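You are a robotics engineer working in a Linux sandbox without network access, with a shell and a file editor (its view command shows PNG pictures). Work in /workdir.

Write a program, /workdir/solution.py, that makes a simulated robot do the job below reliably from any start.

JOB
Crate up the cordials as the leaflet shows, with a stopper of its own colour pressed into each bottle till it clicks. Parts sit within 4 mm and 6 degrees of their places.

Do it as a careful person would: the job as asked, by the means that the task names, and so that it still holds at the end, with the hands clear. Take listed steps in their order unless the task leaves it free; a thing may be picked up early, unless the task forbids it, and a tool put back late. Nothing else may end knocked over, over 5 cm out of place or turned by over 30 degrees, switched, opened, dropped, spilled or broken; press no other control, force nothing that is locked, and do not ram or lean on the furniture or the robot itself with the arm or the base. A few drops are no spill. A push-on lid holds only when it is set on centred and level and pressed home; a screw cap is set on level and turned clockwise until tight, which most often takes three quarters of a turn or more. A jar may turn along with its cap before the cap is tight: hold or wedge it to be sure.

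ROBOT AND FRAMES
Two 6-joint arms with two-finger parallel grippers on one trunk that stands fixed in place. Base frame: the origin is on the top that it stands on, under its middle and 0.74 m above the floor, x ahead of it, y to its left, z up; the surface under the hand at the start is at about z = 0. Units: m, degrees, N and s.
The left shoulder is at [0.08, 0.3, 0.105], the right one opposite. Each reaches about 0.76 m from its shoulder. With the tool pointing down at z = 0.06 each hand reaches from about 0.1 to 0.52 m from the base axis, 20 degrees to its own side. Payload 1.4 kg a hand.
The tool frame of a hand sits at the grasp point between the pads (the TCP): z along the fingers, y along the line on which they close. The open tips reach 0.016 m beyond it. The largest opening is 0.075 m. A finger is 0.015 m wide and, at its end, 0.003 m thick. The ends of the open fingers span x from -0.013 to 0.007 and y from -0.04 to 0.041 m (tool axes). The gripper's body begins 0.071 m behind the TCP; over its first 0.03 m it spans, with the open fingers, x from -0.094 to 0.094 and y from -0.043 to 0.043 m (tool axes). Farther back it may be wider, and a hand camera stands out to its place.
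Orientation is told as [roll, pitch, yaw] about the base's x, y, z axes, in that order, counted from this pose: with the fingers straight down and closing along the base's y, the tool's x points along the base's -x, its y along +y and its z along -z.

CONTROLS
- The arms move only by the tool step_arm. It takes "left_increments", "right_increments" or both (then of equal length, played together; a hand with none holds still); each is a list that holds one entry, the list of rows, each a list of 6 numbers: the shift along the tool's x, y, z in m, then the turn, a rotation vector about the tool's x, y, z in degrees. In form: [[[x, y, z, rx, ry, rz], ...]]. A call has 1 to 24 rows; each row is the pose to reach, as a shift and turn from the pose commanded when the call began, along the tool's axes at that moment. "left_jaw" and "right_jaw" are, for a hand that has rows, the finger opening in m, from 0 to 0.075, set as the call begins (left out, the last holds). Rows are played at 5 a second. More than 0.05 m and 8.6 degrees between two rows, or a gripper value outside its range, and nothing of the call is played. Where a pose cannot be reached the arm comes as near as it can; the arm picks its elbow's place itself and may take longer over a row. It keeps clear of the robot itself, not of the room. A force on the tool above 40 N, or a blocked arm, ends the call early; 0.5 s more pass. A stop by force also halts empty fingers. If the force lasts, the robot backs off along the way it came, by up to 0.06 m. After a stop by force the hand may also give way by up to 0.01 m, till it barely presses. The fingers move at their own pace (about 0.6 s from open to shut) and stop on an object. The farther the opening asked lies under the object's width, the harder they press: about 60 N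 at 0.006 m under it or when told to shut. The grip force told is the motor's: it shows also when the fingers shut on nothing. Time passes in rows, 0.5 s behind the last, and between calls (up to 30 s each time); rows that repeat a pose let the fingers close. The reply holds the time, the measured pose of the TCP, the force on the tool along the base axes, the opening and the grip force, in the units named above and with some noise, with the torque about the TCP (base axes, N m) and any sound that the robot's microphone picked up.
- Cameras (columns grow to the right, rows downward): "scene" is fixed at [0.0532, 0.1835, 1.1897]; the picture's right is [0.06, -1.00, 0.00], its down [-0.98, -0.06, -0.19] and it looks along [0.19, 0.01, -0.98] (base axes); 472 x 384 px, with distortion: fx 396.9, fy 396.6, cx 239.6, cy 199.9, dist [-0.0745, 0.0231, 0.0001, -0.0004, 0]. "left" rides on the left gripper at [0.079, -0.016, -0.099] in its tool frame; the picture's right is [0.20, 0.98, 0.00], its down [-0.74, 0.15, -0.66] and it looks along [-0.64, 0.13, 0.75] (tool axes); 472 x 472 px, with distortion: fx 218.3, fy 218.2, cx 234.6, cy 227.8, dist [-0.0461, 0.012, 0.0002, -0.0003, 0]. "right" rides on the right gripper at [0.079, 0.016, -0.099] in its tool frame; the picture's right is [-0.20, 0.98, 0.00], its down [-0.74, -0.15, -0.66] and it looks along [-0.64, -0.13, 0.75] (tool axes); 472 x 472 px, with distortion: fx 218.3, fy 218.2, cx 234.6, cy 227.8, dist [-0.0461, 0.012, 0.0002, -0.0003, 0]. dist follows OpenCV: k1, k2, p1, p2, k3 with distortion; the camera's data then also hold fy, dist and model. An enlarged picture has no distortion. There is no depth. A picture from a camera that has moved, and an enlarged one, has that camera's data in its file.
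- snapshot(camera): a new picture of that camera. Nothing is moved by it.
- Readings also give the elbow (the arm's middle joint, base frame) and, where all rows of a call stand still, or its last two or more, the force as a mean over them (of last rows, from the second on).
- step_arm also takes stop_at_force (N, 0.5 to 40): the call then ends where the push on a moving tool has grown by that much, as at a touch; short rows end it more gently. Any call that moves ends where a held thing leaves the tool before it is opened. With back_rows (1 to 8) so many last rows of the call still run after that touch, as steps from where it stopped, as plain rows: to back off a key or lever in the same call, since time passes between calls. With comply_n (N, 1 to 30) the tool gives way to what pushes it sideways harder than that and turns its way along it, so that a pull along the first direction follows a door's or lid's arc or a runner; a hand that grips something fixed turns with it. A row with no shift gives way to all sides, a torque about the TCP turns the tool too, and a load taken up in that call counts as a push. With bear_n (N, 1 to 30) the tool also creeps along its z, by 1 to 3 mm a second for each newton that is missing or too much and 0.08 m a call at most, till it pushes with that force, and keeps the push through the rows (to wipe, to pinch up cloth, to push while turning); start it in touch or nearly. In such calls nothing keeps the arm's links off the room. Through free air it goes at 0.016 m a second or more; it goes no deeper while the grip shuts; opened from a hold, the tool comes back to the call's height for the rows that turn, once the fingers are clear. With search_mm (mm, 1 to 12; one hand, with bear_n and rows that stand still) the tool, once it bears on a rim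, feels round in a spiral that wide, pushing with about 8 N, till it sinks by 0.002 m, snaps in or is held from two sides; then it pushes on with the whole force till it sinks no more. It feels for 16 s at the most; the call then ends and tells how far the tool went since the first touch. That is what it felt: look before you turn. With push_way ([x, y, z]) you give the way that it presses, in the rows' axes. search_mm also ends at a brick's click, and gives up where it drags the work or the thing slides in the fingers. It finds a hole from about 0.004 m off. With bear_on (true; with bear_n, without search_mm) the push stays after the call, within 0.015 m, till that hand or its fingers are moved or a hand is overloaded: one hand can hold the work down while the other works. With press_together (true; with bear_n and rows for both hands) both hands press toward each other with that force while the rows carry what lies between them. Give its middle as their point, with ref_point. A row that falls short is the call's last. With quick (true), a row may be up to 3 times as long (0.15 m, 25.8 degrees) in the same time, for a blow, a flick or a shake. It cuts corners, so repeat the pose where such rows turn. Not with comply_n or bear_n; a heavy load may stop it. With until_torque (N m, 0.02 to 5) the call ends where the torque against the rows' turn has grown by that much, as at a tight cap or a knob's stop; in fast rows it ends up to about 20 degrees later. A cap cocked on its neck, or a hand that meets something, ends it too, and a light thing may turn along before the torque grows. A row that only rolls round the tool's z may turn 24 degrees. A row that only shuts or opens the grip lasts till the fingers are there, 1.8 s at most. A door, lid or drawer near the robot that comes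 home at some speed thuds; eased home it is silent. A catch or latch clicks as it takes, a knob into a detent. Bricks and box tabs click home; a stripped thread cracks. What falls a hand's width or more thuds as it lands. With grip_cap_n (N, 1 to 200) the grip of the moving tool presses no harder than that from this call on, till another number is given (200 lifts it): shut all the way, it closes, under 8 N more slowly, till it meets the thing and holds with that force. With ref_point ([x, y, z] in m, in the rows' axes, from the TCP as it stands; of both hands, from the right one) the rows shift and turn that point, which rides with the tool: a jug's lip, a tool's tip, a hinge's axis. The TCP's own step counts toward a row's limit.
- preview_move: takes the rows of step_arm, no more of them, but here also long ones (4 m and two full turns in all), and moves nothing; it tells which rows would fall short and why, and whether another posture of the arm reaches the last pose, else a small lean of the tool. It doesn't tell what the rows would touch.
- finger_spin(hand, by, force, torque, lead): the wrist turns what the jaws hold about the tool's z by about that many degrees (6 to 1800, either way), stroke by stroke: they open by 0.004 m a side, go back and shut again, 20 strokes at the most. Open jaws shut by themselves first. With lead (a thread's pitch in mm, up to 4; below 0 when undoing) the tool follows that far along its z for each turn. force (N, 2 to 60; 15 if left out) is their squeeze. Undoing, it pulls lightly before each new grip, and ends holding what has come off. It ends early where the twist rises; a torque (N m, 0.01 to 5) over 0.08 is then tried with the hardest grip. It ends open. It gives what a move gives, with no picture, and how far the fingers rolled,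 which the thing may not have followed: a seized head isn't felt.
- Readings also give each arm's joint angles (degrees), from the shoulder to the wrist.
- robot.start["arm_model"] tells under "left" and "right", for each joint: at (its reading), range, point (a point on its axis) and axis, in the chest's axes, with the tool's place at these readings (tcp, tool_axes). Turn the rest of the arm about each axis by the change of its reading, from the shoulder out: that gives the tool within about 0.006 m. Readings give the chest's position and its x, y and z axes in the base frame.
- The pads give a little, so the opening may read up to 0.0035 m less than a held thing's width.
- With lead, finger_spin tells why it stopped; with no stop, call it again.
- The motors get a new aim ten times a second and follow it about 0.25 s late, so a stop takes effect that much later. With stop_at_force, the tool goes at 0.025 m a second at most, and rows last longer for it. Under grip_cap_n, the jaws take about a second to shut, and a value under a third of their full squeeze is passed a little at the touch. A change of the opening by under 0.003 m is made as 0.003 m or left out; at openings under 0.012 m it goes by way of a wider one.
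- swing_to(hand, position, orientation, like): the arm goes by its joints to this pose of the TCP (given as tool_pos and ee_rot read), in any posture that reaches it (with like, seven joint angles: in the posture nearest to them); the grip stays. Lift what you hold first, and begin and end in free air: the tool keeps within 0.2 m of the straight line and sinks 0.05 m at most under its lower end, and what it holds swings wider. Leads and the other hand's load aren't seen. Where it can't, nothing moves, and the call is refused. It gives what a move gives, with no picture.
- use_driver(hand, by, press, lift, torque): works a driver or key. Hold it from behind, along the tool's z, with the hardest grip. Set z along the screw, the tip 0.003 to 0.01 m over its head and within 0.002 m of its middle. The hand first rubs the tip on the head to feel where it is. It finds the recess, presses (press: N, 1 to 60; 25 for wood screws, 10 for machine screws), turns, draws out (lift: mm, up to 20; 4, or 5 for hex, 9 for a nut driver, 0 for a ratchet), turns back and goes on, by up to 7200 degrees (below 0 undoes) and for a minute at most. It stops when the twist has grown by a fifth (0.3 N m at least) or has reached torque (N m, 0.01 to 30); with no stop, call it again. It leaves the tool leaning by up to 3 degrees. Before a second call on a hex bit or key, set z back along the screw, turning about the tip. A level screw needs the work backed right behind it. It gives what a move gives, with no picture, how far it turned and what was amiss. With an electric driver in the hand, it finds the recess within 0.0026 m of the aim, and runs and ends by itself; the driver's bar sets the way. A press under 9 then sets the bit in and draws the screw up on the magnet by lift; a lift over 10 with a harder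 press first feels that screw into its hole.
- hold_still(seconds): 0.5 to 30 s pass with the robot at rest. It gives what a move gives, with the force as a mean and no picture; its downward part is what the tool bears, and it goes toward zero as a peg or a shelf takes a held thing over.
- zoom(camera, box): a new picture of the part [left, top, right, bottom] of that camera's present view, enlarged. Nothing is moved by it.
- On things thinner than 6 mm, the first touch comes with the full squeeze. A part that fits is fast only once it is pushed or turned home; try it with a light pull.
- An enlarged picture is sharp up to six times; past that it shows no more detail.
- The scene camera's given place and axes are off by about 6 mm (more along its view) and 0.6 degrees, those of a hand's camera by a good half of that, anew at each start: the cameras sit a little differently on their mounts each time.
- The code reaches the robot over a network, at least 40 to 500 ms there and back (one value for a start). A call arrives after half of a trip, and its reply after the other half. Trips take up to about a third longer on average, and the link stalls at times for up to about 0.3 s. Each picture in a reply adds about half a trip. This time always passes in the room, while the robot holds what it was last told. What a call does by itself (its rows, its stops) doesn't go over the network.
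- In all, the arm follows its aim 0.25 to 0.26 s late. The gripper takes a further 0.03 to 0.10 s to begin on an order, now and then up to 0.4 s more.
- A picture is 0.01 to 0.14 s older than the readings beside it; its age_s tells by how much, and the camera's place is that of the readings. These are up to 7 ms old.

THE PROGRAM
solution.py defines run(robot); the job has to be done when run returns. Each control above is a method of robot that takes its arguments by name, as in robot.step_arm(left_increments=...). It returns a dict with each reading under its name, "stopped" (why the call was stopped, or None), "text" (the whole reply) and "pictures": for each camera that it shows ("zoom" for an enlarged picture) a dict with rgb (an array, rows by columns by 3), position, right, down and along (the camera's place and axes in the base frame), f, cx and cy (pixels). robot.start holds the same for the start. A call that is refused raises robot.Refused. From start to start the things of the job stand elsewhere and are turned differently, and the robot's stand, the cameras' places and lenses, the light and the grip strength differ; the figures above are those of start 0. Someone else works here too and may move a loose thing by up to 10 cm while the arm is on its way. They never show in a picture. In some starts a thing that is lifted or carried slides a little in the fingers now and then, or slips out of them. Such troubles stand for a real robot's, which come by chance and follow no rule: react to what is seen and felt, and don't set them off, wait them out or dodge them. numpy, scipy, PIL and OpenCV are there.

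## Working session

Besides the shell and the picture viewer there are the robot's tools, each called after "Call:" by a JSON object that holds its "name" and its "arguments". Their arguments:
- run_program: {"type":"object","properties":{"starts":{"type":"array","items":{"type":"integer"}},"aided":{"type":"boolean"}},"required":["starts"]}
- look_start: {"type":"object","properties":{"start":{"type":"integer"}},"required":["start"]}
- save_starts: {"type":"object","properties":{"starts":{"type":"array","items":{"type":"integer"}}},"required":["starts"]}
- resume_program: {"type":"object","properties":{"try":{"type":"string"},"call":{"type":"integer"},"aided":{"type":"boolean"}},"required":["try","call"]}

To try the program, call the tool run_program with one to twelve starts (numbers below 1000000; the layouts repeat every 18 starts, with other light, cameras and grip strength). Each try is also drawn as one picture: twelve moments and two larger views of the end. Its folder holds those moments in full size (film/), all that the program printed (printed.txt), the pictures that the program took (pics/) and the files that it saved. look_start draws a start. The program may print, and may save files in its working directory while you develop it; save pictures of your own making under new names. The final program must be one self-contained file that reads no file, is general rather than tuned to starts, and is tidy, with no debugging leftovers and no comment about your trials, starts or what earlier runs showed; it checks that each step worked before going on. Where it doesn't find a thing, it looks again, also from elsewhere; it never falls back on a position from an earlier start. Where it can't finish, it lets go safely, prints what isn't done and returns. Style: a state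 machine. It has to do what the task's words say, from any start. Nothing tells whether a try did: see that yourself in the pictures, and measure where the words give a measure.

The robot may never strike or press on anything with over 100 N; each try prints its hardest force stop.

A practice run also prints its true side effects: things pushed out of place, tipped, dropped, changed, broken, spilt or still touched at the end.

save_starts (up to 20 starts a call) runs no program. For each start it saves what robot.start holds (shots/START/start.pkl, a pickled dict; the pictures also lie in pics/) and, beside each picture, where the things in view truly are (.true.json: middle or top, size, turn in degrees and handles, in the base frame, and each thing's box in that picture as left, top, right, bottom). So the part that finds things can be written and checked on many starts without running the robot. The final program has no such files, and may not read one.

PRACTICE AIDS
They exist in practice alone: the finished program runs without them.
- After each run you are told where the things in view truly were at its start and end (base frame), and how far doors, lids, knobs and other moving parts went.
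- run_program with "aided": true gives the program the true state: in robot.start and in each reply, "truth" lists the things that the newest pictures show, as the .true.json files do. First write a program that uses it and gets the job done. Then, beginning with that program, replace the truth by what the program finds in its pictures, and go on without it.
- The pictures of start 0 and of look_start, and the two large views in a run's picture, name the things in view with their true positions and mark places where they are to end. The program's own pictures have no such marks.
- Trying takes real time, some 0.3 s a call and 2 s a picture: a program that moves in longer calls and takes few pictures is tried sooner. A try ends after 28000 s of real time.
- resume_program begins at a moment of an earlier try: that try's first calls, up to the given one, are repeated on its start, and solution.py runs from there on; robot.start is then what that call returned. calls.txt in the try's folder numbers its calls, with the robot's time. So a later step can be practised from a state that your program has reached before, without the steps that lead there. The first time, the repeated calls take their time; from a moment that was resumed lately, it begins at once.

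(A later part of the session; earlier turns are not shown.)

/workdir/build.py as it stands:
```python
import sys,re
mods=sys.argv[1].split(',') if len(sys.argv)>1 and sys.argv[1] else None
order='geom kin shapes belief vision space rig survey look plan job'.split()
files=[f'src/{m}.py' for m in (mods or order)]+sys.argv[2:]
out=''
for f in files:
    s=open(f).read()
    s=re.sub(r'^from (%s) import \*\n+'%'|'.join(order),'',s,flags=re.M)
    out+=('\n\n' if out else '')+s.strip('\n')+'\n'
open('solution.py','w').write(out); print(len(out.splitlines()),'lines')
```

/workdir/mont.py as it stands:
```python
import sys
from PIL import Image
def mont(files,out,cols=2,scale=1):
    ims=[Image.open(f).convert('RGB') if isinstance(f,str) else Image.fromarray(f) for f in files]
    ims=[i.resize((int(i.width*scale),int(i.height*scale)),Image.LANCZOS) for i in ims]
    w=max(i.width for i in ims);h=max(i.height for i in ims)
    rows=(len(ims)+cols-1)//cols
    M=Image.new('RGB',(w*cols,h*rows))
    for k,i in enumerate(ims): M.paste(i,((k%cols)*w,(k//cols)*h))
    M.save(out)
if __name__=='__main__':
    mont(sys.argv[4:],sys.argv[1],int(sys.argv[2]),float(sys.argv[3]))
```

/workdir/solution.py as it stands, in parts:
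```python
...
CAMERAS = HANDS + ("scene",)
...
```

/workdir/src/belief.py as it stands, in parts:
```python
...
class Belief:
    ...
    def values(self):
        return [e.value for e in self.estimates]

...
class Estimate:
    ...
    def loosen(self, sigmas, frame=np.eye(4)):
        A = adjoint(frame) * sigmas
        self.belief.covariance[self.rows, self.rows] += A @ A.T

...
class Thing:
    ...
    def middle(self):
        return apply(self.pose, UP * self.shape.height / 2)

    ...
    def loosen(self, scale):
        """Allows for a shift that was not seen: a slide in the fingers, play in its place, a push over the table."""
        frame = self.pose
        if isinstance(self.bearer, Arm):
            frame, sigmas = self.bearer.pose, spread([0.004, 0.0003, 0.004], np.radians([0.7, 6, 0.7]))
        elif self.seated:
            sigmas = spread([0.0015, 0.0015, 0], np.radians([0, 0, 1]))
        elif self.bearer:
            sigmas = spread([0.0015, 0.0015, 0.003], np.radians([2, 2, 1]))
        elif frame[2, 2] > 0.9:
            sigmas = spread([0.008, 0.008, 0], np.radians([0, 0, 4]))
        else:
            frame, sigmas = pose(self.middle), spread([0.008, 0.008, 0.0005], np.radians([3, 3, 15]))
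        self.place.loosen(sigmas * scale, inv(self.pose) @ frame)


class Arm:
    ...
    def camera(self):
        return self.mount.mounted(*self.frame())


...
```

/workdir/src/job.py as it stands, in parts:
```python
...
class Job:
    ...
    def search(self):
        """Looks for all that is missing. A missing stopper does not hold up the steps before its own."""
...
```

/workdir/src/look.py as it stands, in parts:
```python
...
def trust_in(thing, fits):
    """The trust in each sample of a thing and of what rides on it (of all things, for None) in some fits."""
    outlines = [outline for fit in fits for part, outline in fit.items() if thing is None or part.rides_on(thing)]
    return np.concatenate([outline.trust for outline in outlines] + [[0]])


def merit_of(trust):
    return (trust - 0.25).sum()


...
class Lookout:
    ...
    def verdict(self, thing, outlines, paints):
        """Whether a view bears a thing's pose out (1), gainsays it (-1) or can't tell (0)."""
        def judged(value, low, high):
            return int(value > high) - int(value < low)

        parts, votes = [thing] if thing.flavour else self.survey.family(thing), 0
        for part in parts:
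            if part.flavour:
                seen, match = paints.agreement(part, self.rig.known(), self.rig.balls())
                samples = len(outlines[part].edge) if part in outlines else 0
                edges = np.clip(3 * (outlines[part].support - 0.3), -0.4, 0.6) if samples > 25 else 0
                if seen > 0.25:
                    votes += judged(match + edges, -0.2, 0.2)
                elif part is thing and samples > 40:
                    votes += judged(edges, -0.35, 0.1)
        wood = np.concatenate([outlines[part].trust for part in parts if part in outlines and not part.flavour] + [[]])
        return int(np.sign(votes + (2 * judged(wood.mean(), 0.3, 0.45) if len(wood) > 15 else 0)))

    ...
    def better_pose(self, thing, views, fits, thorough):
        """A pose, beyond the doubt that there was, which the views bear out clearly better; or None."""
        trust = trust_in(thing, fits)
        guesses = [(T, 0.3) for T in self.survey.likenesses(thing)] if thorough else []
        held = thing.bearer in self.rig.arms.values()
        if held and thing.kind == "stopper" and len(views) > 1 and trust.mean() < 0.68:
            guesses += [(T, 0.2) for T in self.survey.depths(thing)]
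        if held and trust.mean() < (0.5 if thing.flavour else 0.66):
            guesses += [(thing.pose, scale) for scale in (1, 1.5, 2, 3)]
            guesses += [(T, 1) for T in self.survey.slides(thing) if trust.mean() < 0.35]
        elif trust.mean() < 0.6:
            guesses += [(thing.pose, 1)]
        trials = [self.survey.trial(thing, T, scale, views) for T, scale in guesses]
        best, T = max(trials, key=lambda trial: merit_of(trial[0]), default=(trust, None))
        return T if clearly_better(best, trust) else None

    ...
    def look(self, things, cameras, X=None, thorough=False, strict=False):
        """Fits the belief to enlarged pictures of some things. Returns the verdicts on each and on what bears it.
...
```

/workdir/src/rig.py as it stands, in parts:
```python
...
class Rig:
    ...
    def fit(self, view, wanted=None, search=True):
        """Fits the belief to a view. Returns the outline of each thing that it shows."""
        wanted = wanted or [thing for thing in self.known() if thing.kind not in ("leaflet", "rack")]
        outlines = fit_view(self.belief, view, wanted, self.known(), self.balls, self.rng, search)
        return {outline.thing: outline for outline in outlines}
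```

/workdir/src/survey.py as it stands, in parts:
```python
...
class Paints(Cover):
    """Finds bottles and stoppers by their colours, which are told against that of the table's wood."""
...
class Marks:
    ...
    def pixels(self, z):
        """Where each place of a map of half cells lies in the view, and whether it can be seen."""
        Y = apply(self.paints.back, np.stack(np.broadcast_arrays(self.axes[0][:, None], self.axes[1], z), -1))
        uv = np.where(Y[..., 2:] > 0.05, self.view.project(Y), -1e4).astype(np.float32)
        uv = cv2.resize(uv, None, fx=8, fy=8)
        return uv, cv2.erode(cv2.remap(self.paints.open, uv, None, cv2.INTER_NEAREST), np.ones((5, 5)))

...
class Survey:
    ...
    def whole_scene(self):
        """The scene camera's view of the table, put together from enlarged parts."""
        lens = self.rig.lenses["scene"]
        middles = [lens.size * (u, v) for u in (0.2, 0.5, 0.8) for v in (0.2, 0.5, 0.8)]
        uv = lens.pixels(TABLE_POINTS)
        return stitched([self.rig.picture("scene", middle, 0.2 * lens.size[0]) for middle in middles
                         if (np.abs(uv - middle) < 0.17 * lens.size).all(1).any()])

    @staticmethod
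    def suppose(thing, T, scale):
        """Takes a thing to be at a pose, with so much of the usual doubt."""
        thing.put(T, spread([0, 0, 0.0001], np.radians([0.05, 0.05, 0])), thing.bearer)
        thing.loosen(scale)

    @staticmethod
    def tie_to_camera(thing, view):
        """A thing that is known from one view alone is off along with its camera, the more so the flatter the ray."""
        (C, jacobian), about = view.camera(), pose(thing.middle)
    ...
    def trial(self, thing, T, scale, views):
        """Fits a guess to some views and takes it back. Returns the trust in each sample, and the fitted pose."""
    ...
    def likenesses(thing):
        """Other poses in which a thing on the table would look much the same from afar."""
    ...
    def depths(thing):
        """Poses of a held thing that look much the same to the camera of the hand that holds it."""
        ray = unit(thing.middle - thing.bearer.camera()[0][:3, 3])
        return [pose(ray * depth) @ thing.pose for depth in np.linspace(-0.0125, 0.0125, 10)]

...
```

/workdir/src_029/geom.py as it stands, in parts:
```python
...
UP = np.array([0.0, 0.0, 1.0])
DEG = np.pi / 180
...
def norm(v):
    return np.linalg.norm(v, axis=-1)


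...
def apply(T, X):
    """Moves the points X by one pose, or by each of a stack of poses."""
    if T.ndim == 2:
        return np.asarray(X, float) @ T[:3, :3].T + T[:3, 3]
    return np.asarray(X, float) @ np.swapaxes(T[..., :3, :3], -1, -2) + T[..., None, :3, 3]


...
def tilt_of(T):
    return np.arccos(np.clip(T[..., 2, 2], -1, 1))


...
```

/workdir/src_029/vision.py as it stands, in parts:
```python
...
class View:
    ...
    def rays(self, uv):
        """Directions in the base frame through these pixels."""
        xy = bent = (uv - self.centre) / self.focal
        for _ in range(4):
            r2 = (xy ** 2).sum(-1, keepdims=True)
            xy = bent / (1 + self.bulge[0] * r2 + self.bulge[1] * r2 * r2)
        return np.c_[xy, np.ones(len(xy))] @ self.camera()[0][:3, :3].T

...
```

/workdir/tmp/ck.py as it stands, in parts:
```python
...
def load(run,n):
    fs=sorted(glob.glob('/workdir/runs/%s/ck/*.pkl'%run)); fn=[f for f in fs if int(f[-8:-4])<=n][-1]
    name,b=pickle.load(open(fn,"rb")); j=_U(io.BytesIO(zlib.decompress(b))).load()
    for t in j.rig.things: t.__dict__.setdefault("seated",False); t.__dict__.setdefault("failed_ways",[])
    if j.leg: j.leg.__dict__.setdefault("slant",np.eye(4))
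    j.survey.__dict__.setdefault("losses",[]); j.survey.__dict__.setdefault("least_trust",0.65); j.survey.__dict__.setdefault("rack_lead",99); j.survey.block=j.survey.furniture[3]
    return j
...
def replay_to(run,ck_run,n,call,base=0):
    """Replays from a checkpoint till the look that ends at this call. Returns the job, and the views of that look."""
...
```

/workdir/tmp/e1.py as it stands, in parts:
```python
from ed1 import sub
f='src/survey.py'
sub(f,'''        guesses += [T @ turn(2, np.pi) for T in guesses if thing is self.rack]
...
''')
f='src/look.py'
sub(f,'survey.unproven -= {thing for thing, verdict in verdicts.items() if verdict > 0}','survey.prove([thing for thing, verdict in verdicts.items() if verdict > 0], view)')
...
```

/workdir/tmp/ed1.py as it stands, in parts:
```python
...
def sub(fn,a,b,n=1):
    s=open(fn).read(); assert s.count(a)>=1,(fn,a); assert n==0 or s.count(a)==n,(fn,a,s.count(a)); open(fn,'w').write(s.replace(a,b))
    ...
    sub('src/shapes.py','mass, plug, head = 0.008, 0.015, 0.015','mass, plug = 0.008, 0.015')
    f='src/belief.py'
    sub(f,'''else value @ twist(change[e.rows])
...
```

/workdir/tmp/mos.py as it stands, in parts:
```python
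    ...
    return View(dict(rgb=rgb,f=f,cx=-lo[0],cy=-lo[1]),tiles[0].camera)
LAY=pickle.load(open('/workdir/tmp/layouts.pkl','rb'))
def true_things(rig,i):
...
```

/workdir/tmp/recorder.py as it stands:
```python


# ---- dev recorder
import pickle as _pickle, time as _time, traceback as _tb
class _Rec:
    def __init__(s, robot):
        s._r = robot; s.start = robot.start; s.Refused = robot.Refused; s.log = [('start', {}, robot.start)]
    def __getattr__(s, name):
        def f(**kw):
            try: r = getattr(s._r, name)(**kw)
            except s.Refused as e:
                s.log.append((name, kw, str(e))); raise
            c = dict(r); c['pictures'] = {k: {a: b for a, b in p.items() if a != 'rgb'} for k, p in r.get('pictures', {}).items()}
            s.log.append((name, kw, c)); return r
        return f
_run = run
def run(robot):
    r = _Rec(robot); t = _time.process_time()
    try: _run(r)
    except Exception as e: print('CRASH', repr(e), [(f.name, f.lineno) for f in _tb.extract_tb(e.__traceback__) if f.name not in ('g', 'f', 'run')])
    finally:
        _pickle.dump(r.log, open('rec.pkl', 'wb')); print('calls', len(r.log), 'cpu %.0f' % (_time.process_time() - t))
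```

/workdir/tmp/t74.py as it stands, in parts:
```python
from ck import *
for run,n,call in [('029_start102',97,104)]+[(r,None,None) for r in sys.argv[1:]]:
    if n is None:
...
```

```bash
cd /workdir; ./lg 029_start107 595 720 | grep -v "fit scene 0\|glide\|fit left 0\|fit right 0" | cut -c1-150 | head -50; ls runs/029_start107/ck | tr '\n' ' '; sed -n '/^class Replay/,$p' dev.py | head -40
```

```text
 595 TRUTH NEW pink stopper [ 307. -404. 15.] -44.0 180
 595 fit right stopper n75 s0.04 err[46. 36.8 -0. ] tilt 0.0/180
 595 fit right stopper n72 s0.04 err[46. 36.8 -0. ] tilt 0.0/180
 595 NEG rhubarb stopper right seen 1.00 match -0.63 n75 s0.04 err[46. 36.8 -0. ] tilt 0.0/180
 595 LOST rhubarb stopper [ 353. -367.2 15. ]
 595 TROUBLE the rhubarb stopper is not where it was
 595 RECOVER
 597 SEARCH
 610 fit scene 
 610 FOUND rhubarb stopper scene [ 304.6 -417.2 14.5] err[ -2.4 -13.2 -0.5] tilt 0.0/180
 611 fit scene stopper n28 s0.73 err[ -2.4 -13.3 -0.5] tilt 0.0/180
 622 fit scene stopper n12 s0.72 err[ -2.5 -13.4 -0.5] tilt 0.0/180
 638 LOST rhubarb stopper [ 304.5 -417.4 14.5]
 650 fit scene 
 650 FOUND rhubarb stopper scene [ 305.1 -413.9 15. ] err[-1.9 -9.9 0. ] tilt 89.7/180
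 658 NEG rhubarb stopper left seen 1.00 match -0.26 n24 s0.25 err[-1.9 -9.9 0. ] tilt 89.7/180
 660 fit left stopper n46 s0.22 err[-1.9 -9.9 0. ] tilt 89.7/180
 660 fit scene stopper n38 s0.24 err[-1.9 -9.9 0. ] tilt 89.7/180
 660 BETTER rhubarb stopper [-14. 1.4 18.7 -66.4 71.7 -65.3] err[-1.9 -9.9 0. ] tilt 89.7/180
 660 fit left stopper n44 s0.61 err[ 0.2 -13.7 -0.5] tilt 178.4/180
 660 fit scene stopper n43 s0.62 err[ 0.1 -13.4 -0.4] tilt 179.1/180
 670 fit left stopper n44 s0.65 err[ -0.5 -13.4 -0.4] tilt 179.0/180
 670 fit scene stopper n43 s0.59 err[ -0.2 -13.5 -0.4] tilt 179.1/180
 670 CHOOSE
 670 APPROACH rhubarb stopper [411.7 -89.2 14.7] right lean 44 [ 0. 0. 27.5] price 1.1 to [ 600.7 -235.1 158.6]
 671 go left [-25. 13. -55. -8. -35. -63.] miss [-1.8 -0. 0. ]
 672 go right [ 27. 3. -3. -41. 16. 17.] miss [ 0. -2. -1.9]
 675 go right [ 27. 5. 32. -78. 16. 17.] miss [ 2.1 -1.6 1.2]
 675 REACH
 676 fit right stopper n71 s0.62 err[ 6.4 -14.4 -0.3] tilt 0.0/0
 680 fit right stopper n75 s0.57 err[ 6.2 -14.4 -0.3] tilt 0.0/0
 681 GRASP
 682 LIFT
 684 fit right stopper n65 s0.64 err[ 7.9 -12.4 0.1] tilt 3.6/0 miss [-187.1 149.3 -133.9]
 685 CARRY
 687 go right [ 8. 37. -48. -30. -3. -4.] miss [0.7 3.9 2.1]
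 687 ALIGN
 690 fit right stopper n65 s0.70 err[ 7.4 -18. -2. ] tilt 2.3/1 | bottle n76 s0.42 err[ 0.9 -17.7 -0.4] tilt 0.2/0 miss [ 4.3 3.7 33. ]
 690 fit left stopper n32 s0.48 err[ 3.2 -17.2 -0.7] tilt 2.2/1 | bottle n45 s0.42 err[ 1.6 -17.1 -0.4] tilt 0.2/0 miss [-0.6 3.8 34.3]
 690 BETTER rhubarb bottle [ 0.4 -0.1 -0.1 -0. 0. -0. ] err[ 1.6 -17.1 -0.4] tilt 0.2/0
 690 fit right stopper n65 s0.70 err[ 7.2 -17.8 -0.6] tilt 2.3/1 | bottle n72 s0.49 err[ 4.3 -18.2 -0.6] tilt 0.2/0 miss [ 0.7 4.3 34.6]
 690 fit left stopper n32 s0.53 err[ 4.5 -17.6 0.2] tilt 2.3/1 | bottle n47 s0.58 err[ 3.9 -18.1 -0.4] tilt 0.1/0 miss [-1.7 4.4 35.2]
 697 fit right stopper n70 s0.45 err[ 4.6 -17.9 0.7] tilt 2.3/1 | bottle n64 s0.43 err[ 4.3 -18.2 -0.5] tilt 0.1/0 miss [ 0. 0.2 21.6]
 697 fit left stopper n29 s0.53 err[ 4.5 -17.8 0.7] tilt 2.2/1 | bottle n41 s0.63 err[ 3.9 -18. -0.4] tilt 0.1/0 miss [ 0.2 0.2 21.6]
 697 BETTER rhubarb stopper [ 0.2 -0.1 0. 0.1 0.6 -0. ] err[ 4.5 -17.8 0.7] tilt 2.2/1
 697 fit right stopper n68 s0.61 err[ 6. -18. 0.4] tilt 2.4/1 | bottle n64 s0.44 err[ 4.3 -18.1 -0.5] tilt 0.1/0 miss [ 1.5 0.1 21.4]
 697 fit left stopper n28 s0.57 err[ 4.4 -17.9 0.8] tilt 1.9/1 | bottle n41 s0.63 err[ 3.9 -18.1 -0.4] tilt 0.1/0 miss [ 0.1 0.1 21.7]
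 697 LOWER
 702 PRESS
 703 TEXT heard: snap
0004.pkl 0067.pkl 0097.pkl 0146.pkl 0199.pkl 0249.pkl 0296.pkl 0342.pkl 0386.pkl 0388.pkl 0444.pkl 0492.pkl 0539.pkl 0588.pkl 0595.pkl 0597.pkl 0670.pkl 0708.pkl 0753.pkl 0793.pkl 0835.pkl 0885.pkl 0924.pkl 0970.pkl class Replay:
    class Refused(Exception): pass
    def __init__(s,run,strict=True):
        s.dir=sorted(glob.glob(f'/workdir/runs/{run}'))[-1]; s.log=pickle.load(open(s.dir+'/rec.pkl','rb')); s.start=s.log[0][2]; s.k=0; s.strict=strict
        import os
        fs=sorted((f for f in glob.glob(s.dir+'/pics/*.png') if not os.path.basename(f).startswith('000_')),key=lambda f:int(os.path.basename(f).split('_')[0]))
        ks=[k for k,l in enumerate(s.log) if k and not isinstance(l[2],str) and l[2]['pictures']]; s.files=dict(zip(ks,fs[max(len(fs)-len(ks),0):]))
    def reply(s,k):
        n,kw,r=s.log[k]
        if k==0: return r
        if isinstance(r,str): raise s.Refused(r)
        r=dict(r); r['pictures']={c:dict(p,rgb=np.ascontiguousarray(cv2.imread(s.files[k])[...,::-1])) for c,p in r['pictures'].items()}
        return r
    def __getattr__(s,name):
        def f(**kw):
            s.k+=1
            if s.k>=len(s.log): raise SystemExit('end of log')
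            if s.log[s.k][0]!=name or kw.get('camera')!=s.log[s.k][1].get('camera'): raise SystemExit(f'diverged at {s.k}: {name} vs {s.log[s.k][0]}')
            return s.reply(s.k)
        return f
```

```bash
cd /workdir; cat > tmp/t80.py <<'EOF'
import sys; sys.path.insert(0,'/workdir/src_029')
import job as J0
sys.path.insert(0,'/workdir/tmp')
from ck import *
print(J.__file__)
for run,n,call in [('029_start104',776,806),('029_start104',776,838),('029_start107',597,611),('029_start107',597,622),('029_start107',597,660),('029_start102',4,57)]:
    try:
        j,views=replay_to(run,run,n,call)
    except SystemExit as e:
        print(run,call,e); continue
    j.rig.robot=None
    pickle.dump((j,views),open('tmp/lk_%s_%d.pkl'%(run,call),'wb')); print(run,call,len(views))
EOF
time ./py tmp/t80.py
```

```text
/workdir/src_029/job.py
029_start104 806 2
029_start104 838 2
029_start107 611 1
029_start107 622 2
029_start107 660 2
029_start102 57 2
real	0m43.682s
user	0m41.105s
sys	0m2.719s
```

```bash
cd /workdir; cat src/vision.py | sed -n 60,219p
```

```text
    along = np.clip(unit(X - eye) @ centres.T, 0, depth[:, None])
    gaps = (centres ** 2).sum(1) - 2 * along * (unit(X - eye) @ centres.T) + along ** 2
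    return (gaps < radii ** 2).any(1)


def hidden(eye, X, things, balls, owner=None):
    covered = behind_balls(eye, X, balls)
    rays = unit(X - eye)
    for thing in things:
        to_middle = thing.middle - eye
        near = ~covered & (to_middle @ to_middle - (rays @ to_middle) ** 2 < (thing.shape.radius + 0.005) ** 2)
        if near.any():
            back = inv(thing.pose)
            margin = -0.0007 if thing is owner else 0.001
            covered[near] = thing.shape.hides(apply(back, eye), apply(back, X[near]), margin)
    return covered


class Outline:
    """The samples of one thing's edges that a view should show."""
    SPACING = 8

    def __init__(self, view, thing, things, balls):
        self.view, self.thing = view, thing
        C, T = view.camera()[0], thing.pose
        self.scale = view.focal[0] / max(norm(thing.middle - C[:3, 3]), 0.05)
        edges = thing.shape.edges(apply(inv(T), C[:3, 3]), self.SPACING / self.scale)
        self.samples = np.concatenate(edges + [np.zeros((0, 12))])
        self.edge = np.repeat(np.arange(len(edges)), [len(e) for e in edges])
        X = apply(T, self.samples[:, :3])
        seen = view.clear(apply(inv(C), X), 5)
        if seen.any():
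            seen[seen] = ~hidden(C[:3, 3], X[seen], things, balls, thing)
        self.samples, self.edge = self.samples[seen], self.edge[seen]

    def linearise(self, C, camera_jacobian):
        """Finds pixels and normals, and how they shift with the thing's own small motion against the camera."""
        T, jacobian = self.thing.frame()
        self.from_errors = adjoint(inv(T)) @ (jacobian - camera_jacobian)
        M, X = inv(C) @ T, self.samples[:, :3]
        Y = apply(M, X)
        self.uv = self.view.project(Y)
        G = (self.view.project(Y[:, None] + 1e-5 * M[:3, :3].T) - self.uv[:, None]) / 1e-5
        tangent = unit(np.einsum("nji,nj->ni", G, self.samples[:, 3:6]))
        self.normal = np.c_[-tangent[:, 1], tangent[:, 0]]
        g = np.einsum("nji,ni->nj", G, self.normal)
        flip = np.where((g * self.samples[:, 6:9]).sum(1) < 0, -1, 1)[:, None]
        self.normal, g = self.normal * flip, g * flip
        self.slopes, self.ray = np.c_[g, np.cross(X, g)], np.r_[X.mean(0) - inv(M)[:3, 3], 0, 0, 0]

    def strengths(self, reach):
        """How well the picture shows each sample's edge at every half pixel along its normal."""
        offsets, beside = np.arange(-reach - 5, reach + 5.1, 0.5), np.array([-2.5, -0.8, 0.8, 2.5])
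        tangent = self.normal[:, ::-1] * [1, -1]
        uv = self.uv[:, None, None] + offsets[:, None, None] * self.normal[:, None, None]
        uv = (uv + beside[:, None] * tangent[:, None, None]).astype(np.float32).reshape(len(self.uv), -1, 2)
        colour = cv2.remap(self.view.log, uv, None, cv2.INTER_LINEAR, borderMode=cv2.BORDER_REPLICATE)
        colour = colour.reshape(len(uv), len(offsets), len(beside), 3).mean(2)
        fine = 2 * ndimage.gaussian_filter1d(colour, 1.6, axis=1, order=1)
        sharp = fine - 2 * ndimage.gaussian_filter1d(colour.mean(2, keepdims=True), 6, axis=1, order=1)
        change = self.samples[:, None, 9:]
        signed = np.minimum((fine * change).sum(-1), (sharp * change).sum(-1))
        unsigned = 0.7 * norm(sharp) * ((fine * sharp).sum(-1) > 0)
        return np.where(change.any(-1), np.maximum(signed, 0), unsigned)[:, 10:-10]

    def match(self, window):
        """Finds the edge near each sample: its offset in pixels and how far it can be trusted."""
        strength, window = self.strengths(5), window * (1 + 0.00025 * min(self.scale, 5000))
        offsets = np.arange(-4.5, 4.6, 0.5)
        before, at, after = strength[:, :-2], strength[:, 1:-1], strength[:, 2:]
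        merit = np.sqrt(at) * np.exp(-0.5 * (offsets / window) ** 2) * ((at > before) & (at >= after))
        pick = np.arange(len(at)), merit.argmax(1)
        a, b, c = before[pick], at[pick] * (merit[pick] > 0), after[pick]
        self.offset = offsets[pick[1]] + np.clip(0.25 * (a - c) / np.minimum(a - 2 * b + c, -1e-9), -0.25, 0.25)
        self.trust = b * b / (b * b + 0.02 ** 2) / (1 + (self.offset / window) ** 2) ** 2

    def information(self):
        """Normal equations of the matches.

        The samples of one edge share a bias, so they count for less; so does what the size tells of the distance.
        """
        shared = 0.25 ** 2 + (0.00012 * self.scale) ** 2
        weight = self.trust / (0.35 ** 2 + shared * np.bincount(self.edge, self.trust)[self.edge])
        H, g = self.slopes.T @ (self.slopes * weight[:, None]), self.slopes.T @ (weight * self.offset)
        doubt = self.ray * self.thing.shape.size_doubt
        discount = np.eye(6) - np.outer(H @ doubt, doubt) / (1 + doubt @ H @ doubt)
        return discount @ H, discount @ g

    @property
    def support(self):
        return self.trust.mean() if len(self.edge) else 0.0


def stacked(outlines, view):
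    C, jacobian = view.camera()
    for outline in outlines:
        outline.linearise(C, jacobian)
    return np.concatenate([outline.from_errors for outline in outlines])


def coarse_change(belief, view, outlines, rng):
    """Searches the likely errors for those that bring the most samples on to edges."""
    A = stacked(outlines, view)
    variances, axes = np.linalg.eigh(A @ belief.covariance @ A.T)
    sigmas = np.sqrt(np.maximum(variances, 1e-14))
    shifts = np.concatenate([o.slopes @ (axes * sigmas)[6 * k:6 * k + 6] for k, o in enumerate(outlines)])
    effects, ways = np.linalg.eigh(shifts.T @ shifts / len(shifts))
    ways = ways[:, effects > 0.4 ** 2][:, -9:]
    if not ways.size:
        return np.zeros(Belief.SIZE)
    shifts = shifts @ ways
    extent, count = np.sqrt((shifts ** 2).sum(1).mean()), ways.shape[1]
    reach = int(np.clip(3.5 * extent, 6, 70))
    strength = np.concatenate([o.strengths(reach) for o in outlines])
    strength = strength / (strength + 0.05)
    rows = np.arange(len(shifts)) * strength.shape[1]
    tries = np.r_[np.zeros((1, count)), rng.normal(size=(min(2500, int(300 * extent) + 200), count)) * 1.2]
    for blur in [b for b in (8, 5.6, 4, 2.8, 2, 1.4, 1, 0.7) if b < max(extent * 0.6, 1.1)]:
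        soft = ndimage.gaussian_filter1d(strength, 2 * blur, axis=1, mode="constant").ravel()
        places = np.clip(((tries @ shifts.T + reach) * 2 + 0.5).astype(int), 0, strength.shape[1] - 1)
        best = tries[np.argsort(0.001 * (tries ** 2).sum(1) - soft[places + rows].mean(1))[:40]]
        scatter = np.linalg.cholesky(np.linalg.inv(2 * np.eye(count) + 4 * shifts.T @ shifts / len(rows) / blur ** 2))
        tries = np.r_[best, best[(40 * rng.random(500) ** 2).astype(int)] + rng.normal(size=(500, count)) @ scatter.T]
    return belief.covariance @ A.T @ (axes / sigmas) @ ways @ best[0]


def fit_view(belief, view, wanted, things, balls, rng, search=True):
    """Corrects the belief so that the wanted things match the view. Returns their outlines, with their support."""
    def outlines_now():
        covering = balls()
        return [o for o in (Outline(view, t, things, covering) for t in wanted) if len(o.edge) >= 6]

    before, change = belief.values(), np.zeros(Belief.SIZE)
    outlines = outlines_now()
    if outlines and search:
        change = coarse_change(belief, view, outlines, rng)
        belief.shift(before, change)
        outlines = outlines_now()
    used, gain = outlines, None
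    for window in (2, 1.5, 1.2, 1) if outlines else ():
        stacked(outlines, view)
        for outline in outlines:
            outline.match(window)
        used = [o for o in outlines if o.support > (0.25 if window < 1.3 else 0.1)]
        if not used:
            break
        A = np.concatenate([o.from_errors for o in used])
        H, g = np.zeros((len(A), len(A))), np.zeros(len(A))
        for k, outline in enumerate(used):
            H[6 * k:6 * k + 6, 6 * k:6 * k + 6], g[6 * k:6 * k + 6] = outline.information()
        PA = belief.covariance @ A.T
        gain = np.linalg.solve((np.eye(len(A)) + H @ A @ PA).T, PA.T).T
        change = gain @ (g + H @ A @ change)
        belief.shift(before, change)
    if used:
        covariance = belief.covariance - gain @ H @ PA.T
        belief.covariance = (covariance + covariance.T) / 2
    else:
        belief.shift(before, np.zeros(Belief.SIZE))
    return outlines
```

```bash
cd /workdir; cat > tmp/t81.py <<'EOF'
import sys; sys.path.insert(0,'/workdir/tmp')
from ck import *
def get(run,call):
    j,views=pickle.load(open('tmp/lk_%s_%d.pkl'%(run,call),'rb'))
    j.survey.__dict__.setdefault("least_trust",0.65)
    c=np.array([v.camera()[0][:3,3]+v.rays((v.size/2)[None])[0]*0 for v in views])
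    def off(t): return max(norm(v.pixels(t.middle[None])[0]-v.size/2)/v.size[0] for v in views)
    t=min([t for t in j.survey.stoppers if t.known and t.bearer is None],key=off)
    return j,views,t
if __name__=='__main__':
  for run,call in [('029_start104',806),('029_start104',838),('029_start107',611),('029_start107',622),('029_start107',660),('029_start102',57)]:
    j,views,t=get(run,call); t.loosen(.15)
    fits=[j.rig.fit(v) for v in views]; tr=trust_in(t,fits)
    print(run,call,t.name,t.middle*1e3,'tilt %.0f'%(tilt_of(t.pose)/DEG),'now n%d %.2f merit %.1f'%(len(tr),tr.mean(),merit_of(tr)))
    L=j.survey.likenesses(t)
    for sc in (.3,.6,1):
        out=[]
        for T in L:
            trust,M=j.survey.trial(t,T,sc,views); out.append((merit_of(trust),tilt_of(T)/DEG,len(trust),trust.mean(),(apply(M,UP*.0145)-t.middle)*1e3))
        s=''
        for tl in (0,180,90,64):
            b=max([o for o in out if abs(o[1]-tl)<5],key=lambda o:o[0]); s+=' | %d: %.1f n%d %.2f %s'%(tl,b[0],b[2],b[3],b[4][:2].round())
        print('   ',sc,s)
EOF
time ./py tmp/t81.py
```

```text
029_start104 806 rhubarb stopper [188.416 320.387  14.494] tilt 0 now n69 0.06 merit -13.2
    0.3  | 0: -7.5 n71 0.14 [  2. -11.] | 180: -14.6 n94 0.09 [-0.  0.] | 90: -3.7 n93 0.21 [5. 5.] | 64: -2.3 n59 0.21 [1. 7.]
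    0.6  | 0: -3.7 n52 0.18 [-0.  0.] | 180: 7.6 n88 0.34 [ 1. 19.] | 90: -3.7 n61 0.19 [ 1. 18.] | 64: -1.6 n59 0.22 [1. 8.]
    1  | 0: -4.6 n54 0.16 [-0.  0.] | 180: 6.5 n97 0.32 [ 1. 20.] | 90: -1.1 n53 0.23 [ 1. 19.] | 64: -1.9 n62 0.22 [ 6. 11.]
029_start104 838 rhubarb stopper [185.005 319.929  14.511] tilt 0 now n84 0.06 merit -16.0
    0.3  | 0: -11.2 n86 0.12 [0. 0.] | 180: -20.2 n117 0.08 [0. 0.] | 90: -7.9 n91 0.16 [2. 7.] | 64: -8.3 n93 0.16 [ 8. 10.]
    0.6  | 0: -2.4 n90 0.22 [ 7. -9.] | 180: -17.0 n117 0.10 [0. 0.] | 90: -3.8 n93 0.21 [5. 5.] | 64: -2.0 n93 0.23 [ 7. 20.]
    1  | 0: -2.3 n90 0.22 [ 7. -9.] | 180: 28.8 n120 0.49 [ 4. 19.] | 90: -6.2 n91 0.18 [10. 11.] | 64: 0.8 n91 0.26 [ 9. 11.]
029_start107 611 rhubarb stopper [ 304.554 -417.349   14.5  ] tilt 0 now n29 0.70 merit 13.2
    0.3  | 0: 13.1 n29 0.70 [-0. -0.] | 180: 16.1 n44 0.62 [ 2. -0.] | 90: 1.3 n37 0.28 [-1.  0.] | 64: 5.4 n36 0.40 [ 6. -1.]
    0.6  | 0: 13.1 n29 0.70 [-0. -0.] | 180: 15.4 n44 0.60 [ 3. -0.] | 90: 1.5 n37 0.29 [-1.  0.] | 64: 6.1 n34 0.43 [5. 3.]
    1  | 0: 13.1 n29 0.70 [-0. -0.] | 180: 14.0 n44 0.57 [ 3. -0.] | 90: 1.8 n37 0.30 [0. 0.] | 64: 10.8 n35 0.56 [ 5. -1.]
029_start107 622 rhubarb stopper [ 305.052 -413.907   15.009] tilt 90 now n85 0.23 merit -2.0
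    0.3  | 0: 8.2 n63 0.38 [-1. -3.] | 180: 32.3 n88 0.62 [ 2. -4.] | 90: 8.6 n79 0.36 [ 2. -4.] | 64: 7.1 n67 0.36 [ 2. -3.]
    0.6  | 0: 7.7 n63 0.37 [-1. -3.] | 180: 31.2 n88 0.60 [ 2. -4.] | 90: 8.6 n79 0.36 [ 2. -3.] | 64: 6.7 n70 0.35 [ 4. -0.]
    1  | 0: 7.7 n63 0.37 [-1. -3.] | 180: 28.6 n90 0.57 [ 2. -4.] | 90: 10.4 n70 0.40 [ 2. -3.] | 64: 8.1 n74 0.36 [ 4. -0.]
029_start107 660 rhubarb stopper [ 305.052 -413.907   15.009] tilt 90 now n85 0.23 merit -2.0
    0.3  | 0: 8.2 n63 0.38 [-1. -3.] | 180: 32.3 n88 0.62 [ 2. -4.] | 90: 8.6 n79 0.36 [ 2. -4.] | 64: 7.1 n67 0.36 [ 2. -3.]
    0.6  | 0: 7.7 n63 0.37 [-1. -3.] | 180: 31.2 n88 0.60 [ 2. -4.] | 90: 8.6 n79 0.36 [ 2. -3.] | 64: 6.7 n70 0.35 [ 4. -0.]
    1  | 0: 7.7 n63 0.37 [-1. -3.] | 180: 28.6 n90 0.57 [ 2. -4.] | 90: 10.4 n70 0.40 [ 2. -3.] | 64: 8.1 n74 0.36 [ 4. -0.]
029_start102 57 apple stopper [ 171.027 -471.143   11.155] tilt 55 now n80 0.26 merit 0.5
    0.3  | 0: 30.8 n83 0.62 [-6.  4.] | 180: -0.9 n119 0.24 [-4.  0.] | 90: 0.5 n101 0.25 [ 1. -2.] | 64: 7.5 n92 0.33 [1. 1.]
    0.6  | 0: 30.2 n83 0.61 [-6.  4.] | 180: -4.7 n119 0.21 [-14. -14.] | 90: 3.7 n110 0.28 [-7.  6.] | 64: 7.8 n91 0.34 [1. 1.]
    1  | 0: 29.4 n83 0.60 [-6.  4.] | 180: -8.2 n117 0.18 [-15. -17.] | 90: 5.2 n110 0.30 [-7.  6.] | 64: 11.2 n87 0.38 [0. 1.]
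real	0m17.731s
user	0m17.646s
sys	0m0.071s
```

```bash
cd /workdir; cat > tmp/t82.py <<'EOF'
import sys,time; sys.path.insert(0,'/workdir/tmp')
from t81 import *
for run,call in [('029_start104',806),('029_start104',838),('029_start107',611),('029_start107',660),('029_start102',57)]:
    j,views,t=get(run,call); t.loosen(.15)
    fits=[j.rig.fit(v) for v in views]; tr=trust_in(t,fits)
    print(run,call,t.name,t.middle*1e3,'tilt %.0f'%(tilt_of(t.pose)/DEG),'now n%d %.2f merit %.1f'%(len(tr),tr.mean(),merit_of(tr)))
    for v in views:
        t0=time.time(); P=Paints(v,j.rig); s=''
        for T,shown,whole in filter(None,[P.search(t,r,j.rig.rng) for r in t.shape.rests]):
            trust,M=j.survey.trial(t,T,.3,views)
            s+=' | %.0f: %.2f/%.1f m%.1f n%d %.2f %s'%(tilt_of(T)/DEG,shown/whole,shown,merit_of(trust),len(trust),trust.mean(),((apply(M,UP*.0145)-t.middle)*1e3)[:2].round())
        print('  %.1fs'%(time.time()-t0),s)
EOF
time ./py tmp/t82.py; sed -n '/^class Turned/,/^class Bottle/p' src/shapes.py
```

```text
029_start104 806 rhubarb stopper [188.416 320.387  14.494] tilt 0 now n69 0.06 merit -13.2
  0.0s 
  0.3s  | 0: 0.55/0.0 m-9.5 n79 0.13 [  1. -15.] | 90: 0.45/0.0 m-4.9 n87 0.19 [-4.  8.] | 64: 0.57/0.0 m-11.4 n88 0.12 [-8. -8.] | 180: 0.76/0.0 m23.5 n89 0.51 [ 2. 19.]
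029_start104 838 rhubarb stopper [185.005 319.929  14.511] tilt 0 now n84 0.06 merit -16.0
  0.3s  | 0: 0.09/0.0 m-15.4 n83 0.06 [-16.   3.] | 90: 0.57/0.0 m-10.5 n102 0.15 [11.  3.] | 64: 0.56/0.0 m-11.0 n111 0.15 [4. 1.] | 180: 0.53/0.0 m32.1 n117 0.52 [ 5. 21.]
  0.3s  | 0: 0.62/0.0 m-11.9 n86 0.11 [  6. -17.] | 90: 0.53/0.0 m-7.7 n103 0.18 [ 0. 12.] | 64: 0.45/0.0 m-10.8 n92 0.13 [7. 6.] | 180: 0.83/0.0 m30.6 n117 0.51 [ 5. 21.]
029_start107 611 rhubarb stopper [ 304.554 -417.349   14.5  ] tilt 0 now n29 0.70 merit 13.2
  0.2s  | 0: 0.59/0.0 m13.2 n29 0.70 [0. 0.] | 90: 0.57/0.0 m-0.5 n38 0.24 [ 4. -2.] | 64: 0.47/0.0 m3.6 n38 0.34 [ 2. -6.] | 180: 1.00/0.0 m15.6 n44 0.60 [ 3. -0.]
029_start107 660 rhubarb stopper [ 305.052 -413.907   15.009] tilt 90 now n85 0.23 merit -2.0
  0.2s  | 0: 0.37/0.0 m-1.4 n63 0.23 [-2. 12.] | 90: 0.42/0.0 m1.6 n79 0.27 [-0. -3.] | 64: 0.69/0.0 m-2.6 n74 0.22 [-10.  12.] | 180: 0.74/0.0 m32.3 n88 0.62 [ 2. -4.]
  0.2s  | 0: 0.60/0.0 m11.5 n63 0.43 [-1. -3.] | 90: 0.70/0.0 m-6.0 n89 0.18 [ 2. -6.] | 64: 0.48/0.0 m0.3 n74 0.25 [2. 2.] | 180: 1.00/0.0 m32.3 n88 0.62 [ 2. -4.]
029_start102 57 apple stopper [ 171.027 -471.143   11.155] tilt 55 now n80 0.26 merit 0.5
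  0.3s  | 0: 1.00/0.0 m30.7 n83 0.62 [-5.  7.] | 90: 0.95/0.0 m-4.8 n99 0.20 [-15. -13.] | 64: 0.94/0.0 m-7.9 n93 0.16 [-16.  -9.] | 180: 1.00/0.0 m-1.9 n119 0.23 [-16. -17.]
  0.3s  | 0: 0.98/0.0 m30.4 n83 0.62 [-7.  5.] | 90: 1.00/0.0 m-3.5 n101 0.22 [-6. -9.] | 64: 0.98/0.0 m-6.1 n92 0.18 [-6. -8.] | 180: 0.99/0.0 m0.5 n118 0.25 [-3. -2.]
class Turned(Shape):
    """A body of revolution. The profile runs from the bottom up: radius, height, and the paint of the face above."""

    def __init__(self, profile, hulls, hue):
        self.profile, self.paints = np.array([p[:2] for p in profile]), [p[2] for p in profile]
        self.hue, self.height = hue, self.profile[:, 1].max()
        self.radius = np.hypot(self.height / 2, self.profile[:, 0].max())
        around = np.arange(14) * np.pi / 7
        self.solids = [Solid(np.concatenate([circle(r, z, around) for r, z in hull])) for hull in hulls]
        rise = np.diff(self.profile, axis=0)
        self.normals = unit(np.c_[rise[:, 1], -rise[:, 0]])
        self.patches = np.concatenate([self.band_patches(k) for k, paint in enumerate(self.paints)
                                       if paint in ("colour", "white")])

    def band_patches(self, k):
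        """Samples of a painted face: point, normal times area, and 1 where it is white."""
        angles = (np.arange(10) + k / 2) * np.pi / 5
        (r, z), (nr, nz) = self.profile[k:k + 2].mean(0), self.normals[k]
        area = norm(self.profile[k + 1] - self.profile[k]) * r * np.pi / 5
        return np.c_[circle(r, z, angles), circle(nr, nz, angles) * area, np.full(10, self.paints[k] == "white")]

    def contrast(self, paint, beside=None):
        """How the colour changes on to a paint from the one beside it, or from the background."""
        if paint in ("glass", "bore", "plug"):
            return -self.hue if beside == "colour" else ANY
        if paint == "white":
            return unit(0.5 * WHITER - self.hue) if beside == "colour" else WHITER
        if paint == "colour":
            return self.hue if beside in (None, paint) else -self.contrast(beside, paint)
        return None

    def edges(self, eye, step):
        bearing, away, found = np.arctan2(eye[1], eye[0]), max(np.hypot(eye[0], eye[1]), 1e-6), []
        for k, (nr, nz) in enumerate(self.normals):
            (r0, z0), (r1, z1) = self.profile[k:k + 2]
            change = self.contrast(self.paints[k])
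            cosine = (nr * r0 - nz * (eye[2] - z0)) / (nr * away + 1e-12)
            if change is not None and abs(cosine) < 0.97 and z1 - z0 > 0.004:
                for a in bearing + np.arccos(cosine) * np.array([-1, 1]):
                    c, s = np.cos(a), np.sin(a)
                    found.append(line_edge((r0 * c, r0 * s, z0), (r1 * c, r1 * s, z1), step,
                                           (-nr * c, -nr * s, -nz), change))
            if k:
                found += self.ring_edges(k, bearing, away, eye[2], step)
        return found

    def ring_edges(self, k, bearing, away, level, step):
        r, z = self.profile[k]
        n = int(np.clip(2 * np.pi * r / step, 10, 48))
        angles = (np.arange(n) + 0.5) * 2 * np.pi / n
        facing = self.normals[k - 1:k + 1] @ np.array([away * np.cos(angles) - r, np.full(n, level - z)])
        below, above = facing / np.hypot(away, level - z)
        lower, upper = self.paints[k - 1:k + 1]
        inward = -self.normals[k - 1:k + 1].sum(0)
        rise = np.array([inward[1], -inward[0]])
        both = (below > 0.25) & (above > 0.25) & bool(lower and upper and lower != upper)
        cases = [((below > 0) & (above < 0), inward, self.contrast(lower)),
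                 ((above > 0) & (below < 0), inward, self.contrast(upper)),
                 (both, rise, self.contrast(upper, lower) if both.any() else None)]
        return [ring_edge(r, z, bearing + angles[seen], across, change)
                for seen, across, change in cases if change is not None and seen.any()]


def tipped(middle, tilt, height):
    """The pose of a thing that is tipped by so many degrees, with its middle at this height."""
    return pose(UP * height) @ turn(1, tilt * DEG) @ pose(-UP * middle)


class Bottle(Turned):
real	0m3.328s
user	0m3.205s
sys	0m0.076s
```

```bash
cd /workdir; cat > tmp/e81.py <<'EOF'
from ed1 import sub
f='src/look.py'
sub(f,'''        held = thing.bearer in self.rig.arms.values()
        if held and thing.kind == "stopper" and len(views) > 1 and trust.mean() < 0.68:
            guesses += [(T, 0.2) for T in self.survey.depths(thing)]
        if held and trust.mean()''','''        if thorough and thing.kind == "stopper" and not thing.bearer and trust.mean() < 0.5:
            guesses += [(T, 0.3) for view in views for T in self.survey.nearby(thing, Paints(view, self.rig))]
        if thing.held and thing.kind == "stopper" and len(views) > 1 and trust.mean() < 0.68:
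            guesses += [(T, 0.2) for T in self.survey.depths(thing)]
        if thing.held and trust.mean()''')
sub(f,'''                if seen > 0.25:
                    votes += judged(match + edges, -0.2, 0.2)
''','''                if seen > 0.25:  # in the hand's shadow the paint is hard to tell
                    votes += judged(max(match, -0.5 if part.held else -1) + edges, -0.2, 0.2)
''')
f='src/survey.py'
sub(f,'''    @staticmethod
    def slides(thing):''','''    def nearby(self, thing, paints):
        """For each way of resting, the pose that fits the paint of a view best, if it is near the thing's own."""
        found = filter(None, [paints.search(thing, rest, self.rig.rng) for rest in thing.shape.rests])
        return [T for T, _, _ in found if norm(apply(T, UP * thing.shape.height / 2) - thing.middle) < 0.028]

    @staticmethod
    def slides(thing):''')
f='src/belief.py'
sub(f,'''    @property
    def root(self):''','''    @property
    def held(self):
        return isinstance(self.bearer, Arm)

    @property
    def root(self):''')
sub(f,'''        if isinstance(self.bearer, Arm):
            frame, sigmas''','''        if self.held:
            frame, sigmas''')
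EOF
./py tmp/e81.py; cat > tmp/t83.py <<'EOF'
import sys,time; sys.path.insert(0,'/workdir/tmp')
from t81 import *
for run,call in [('029_start104',806),('029_start104',838),('029_start107',611),('029_start107',660),('029_start102',57)]:
    j,views,t=get(run,call); j.lookout.close_views=lambda *a: views
    t0=time.time(); v=j.lookout.look([t],CAMERAS,thorough=True)
    print(run,call,t.name,t.middle*1e3,'tilt %.0f'%(tilt_of(t.pose)/DEG),list(v.values()),'%.1fs'%(time.time()-t0))
EOF
./py tmp/t83.py; ./py build.py; awk 'length>120' solution.py; ./py tmp/unused.py; wc solution.py
```

```text
029_start104 806 rhubarb stopper [190.18  339.025  15.065] tilt 177 [[1, 1]] 1.7s
029_start104 838 rhubarb stopper [189.529 339.979  14.318] tilt 179 [[1, 1]] 2.2s
029_start107 611 rhubarb stopper [ 304.554 -417.349   14.5  ] tilt 0 [[1]] 0.5s
029_start107 660 rhubarb stopper [ 307.12  -417.42    14.596] tilt 179 [[1, 1]] 1.8s
029_start102 57 apple stopper [ 164.863 -467.465   14.997] tilt 0 [[1, 1]] 2.3s
2826 lines
never read: {}
marks 338 {'step'}
edges 342 {'eye'}
edges 455 {'eye'}
  2826  17389 142661 solution.py
```

```bash
cd /workdir; ./py build.py; cp solution.py tmp/final_030.py; rm -rf src_030; cp -r src src_030; ./py build.py "" tmp/trace.py tmp/recorder.py; df -h /workdir | tail -1; du -sh runs
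```

```text
2826 lines
2945 lines
/dev/vda        252G  6.1G   76G   8% /
4.1G	runs
```

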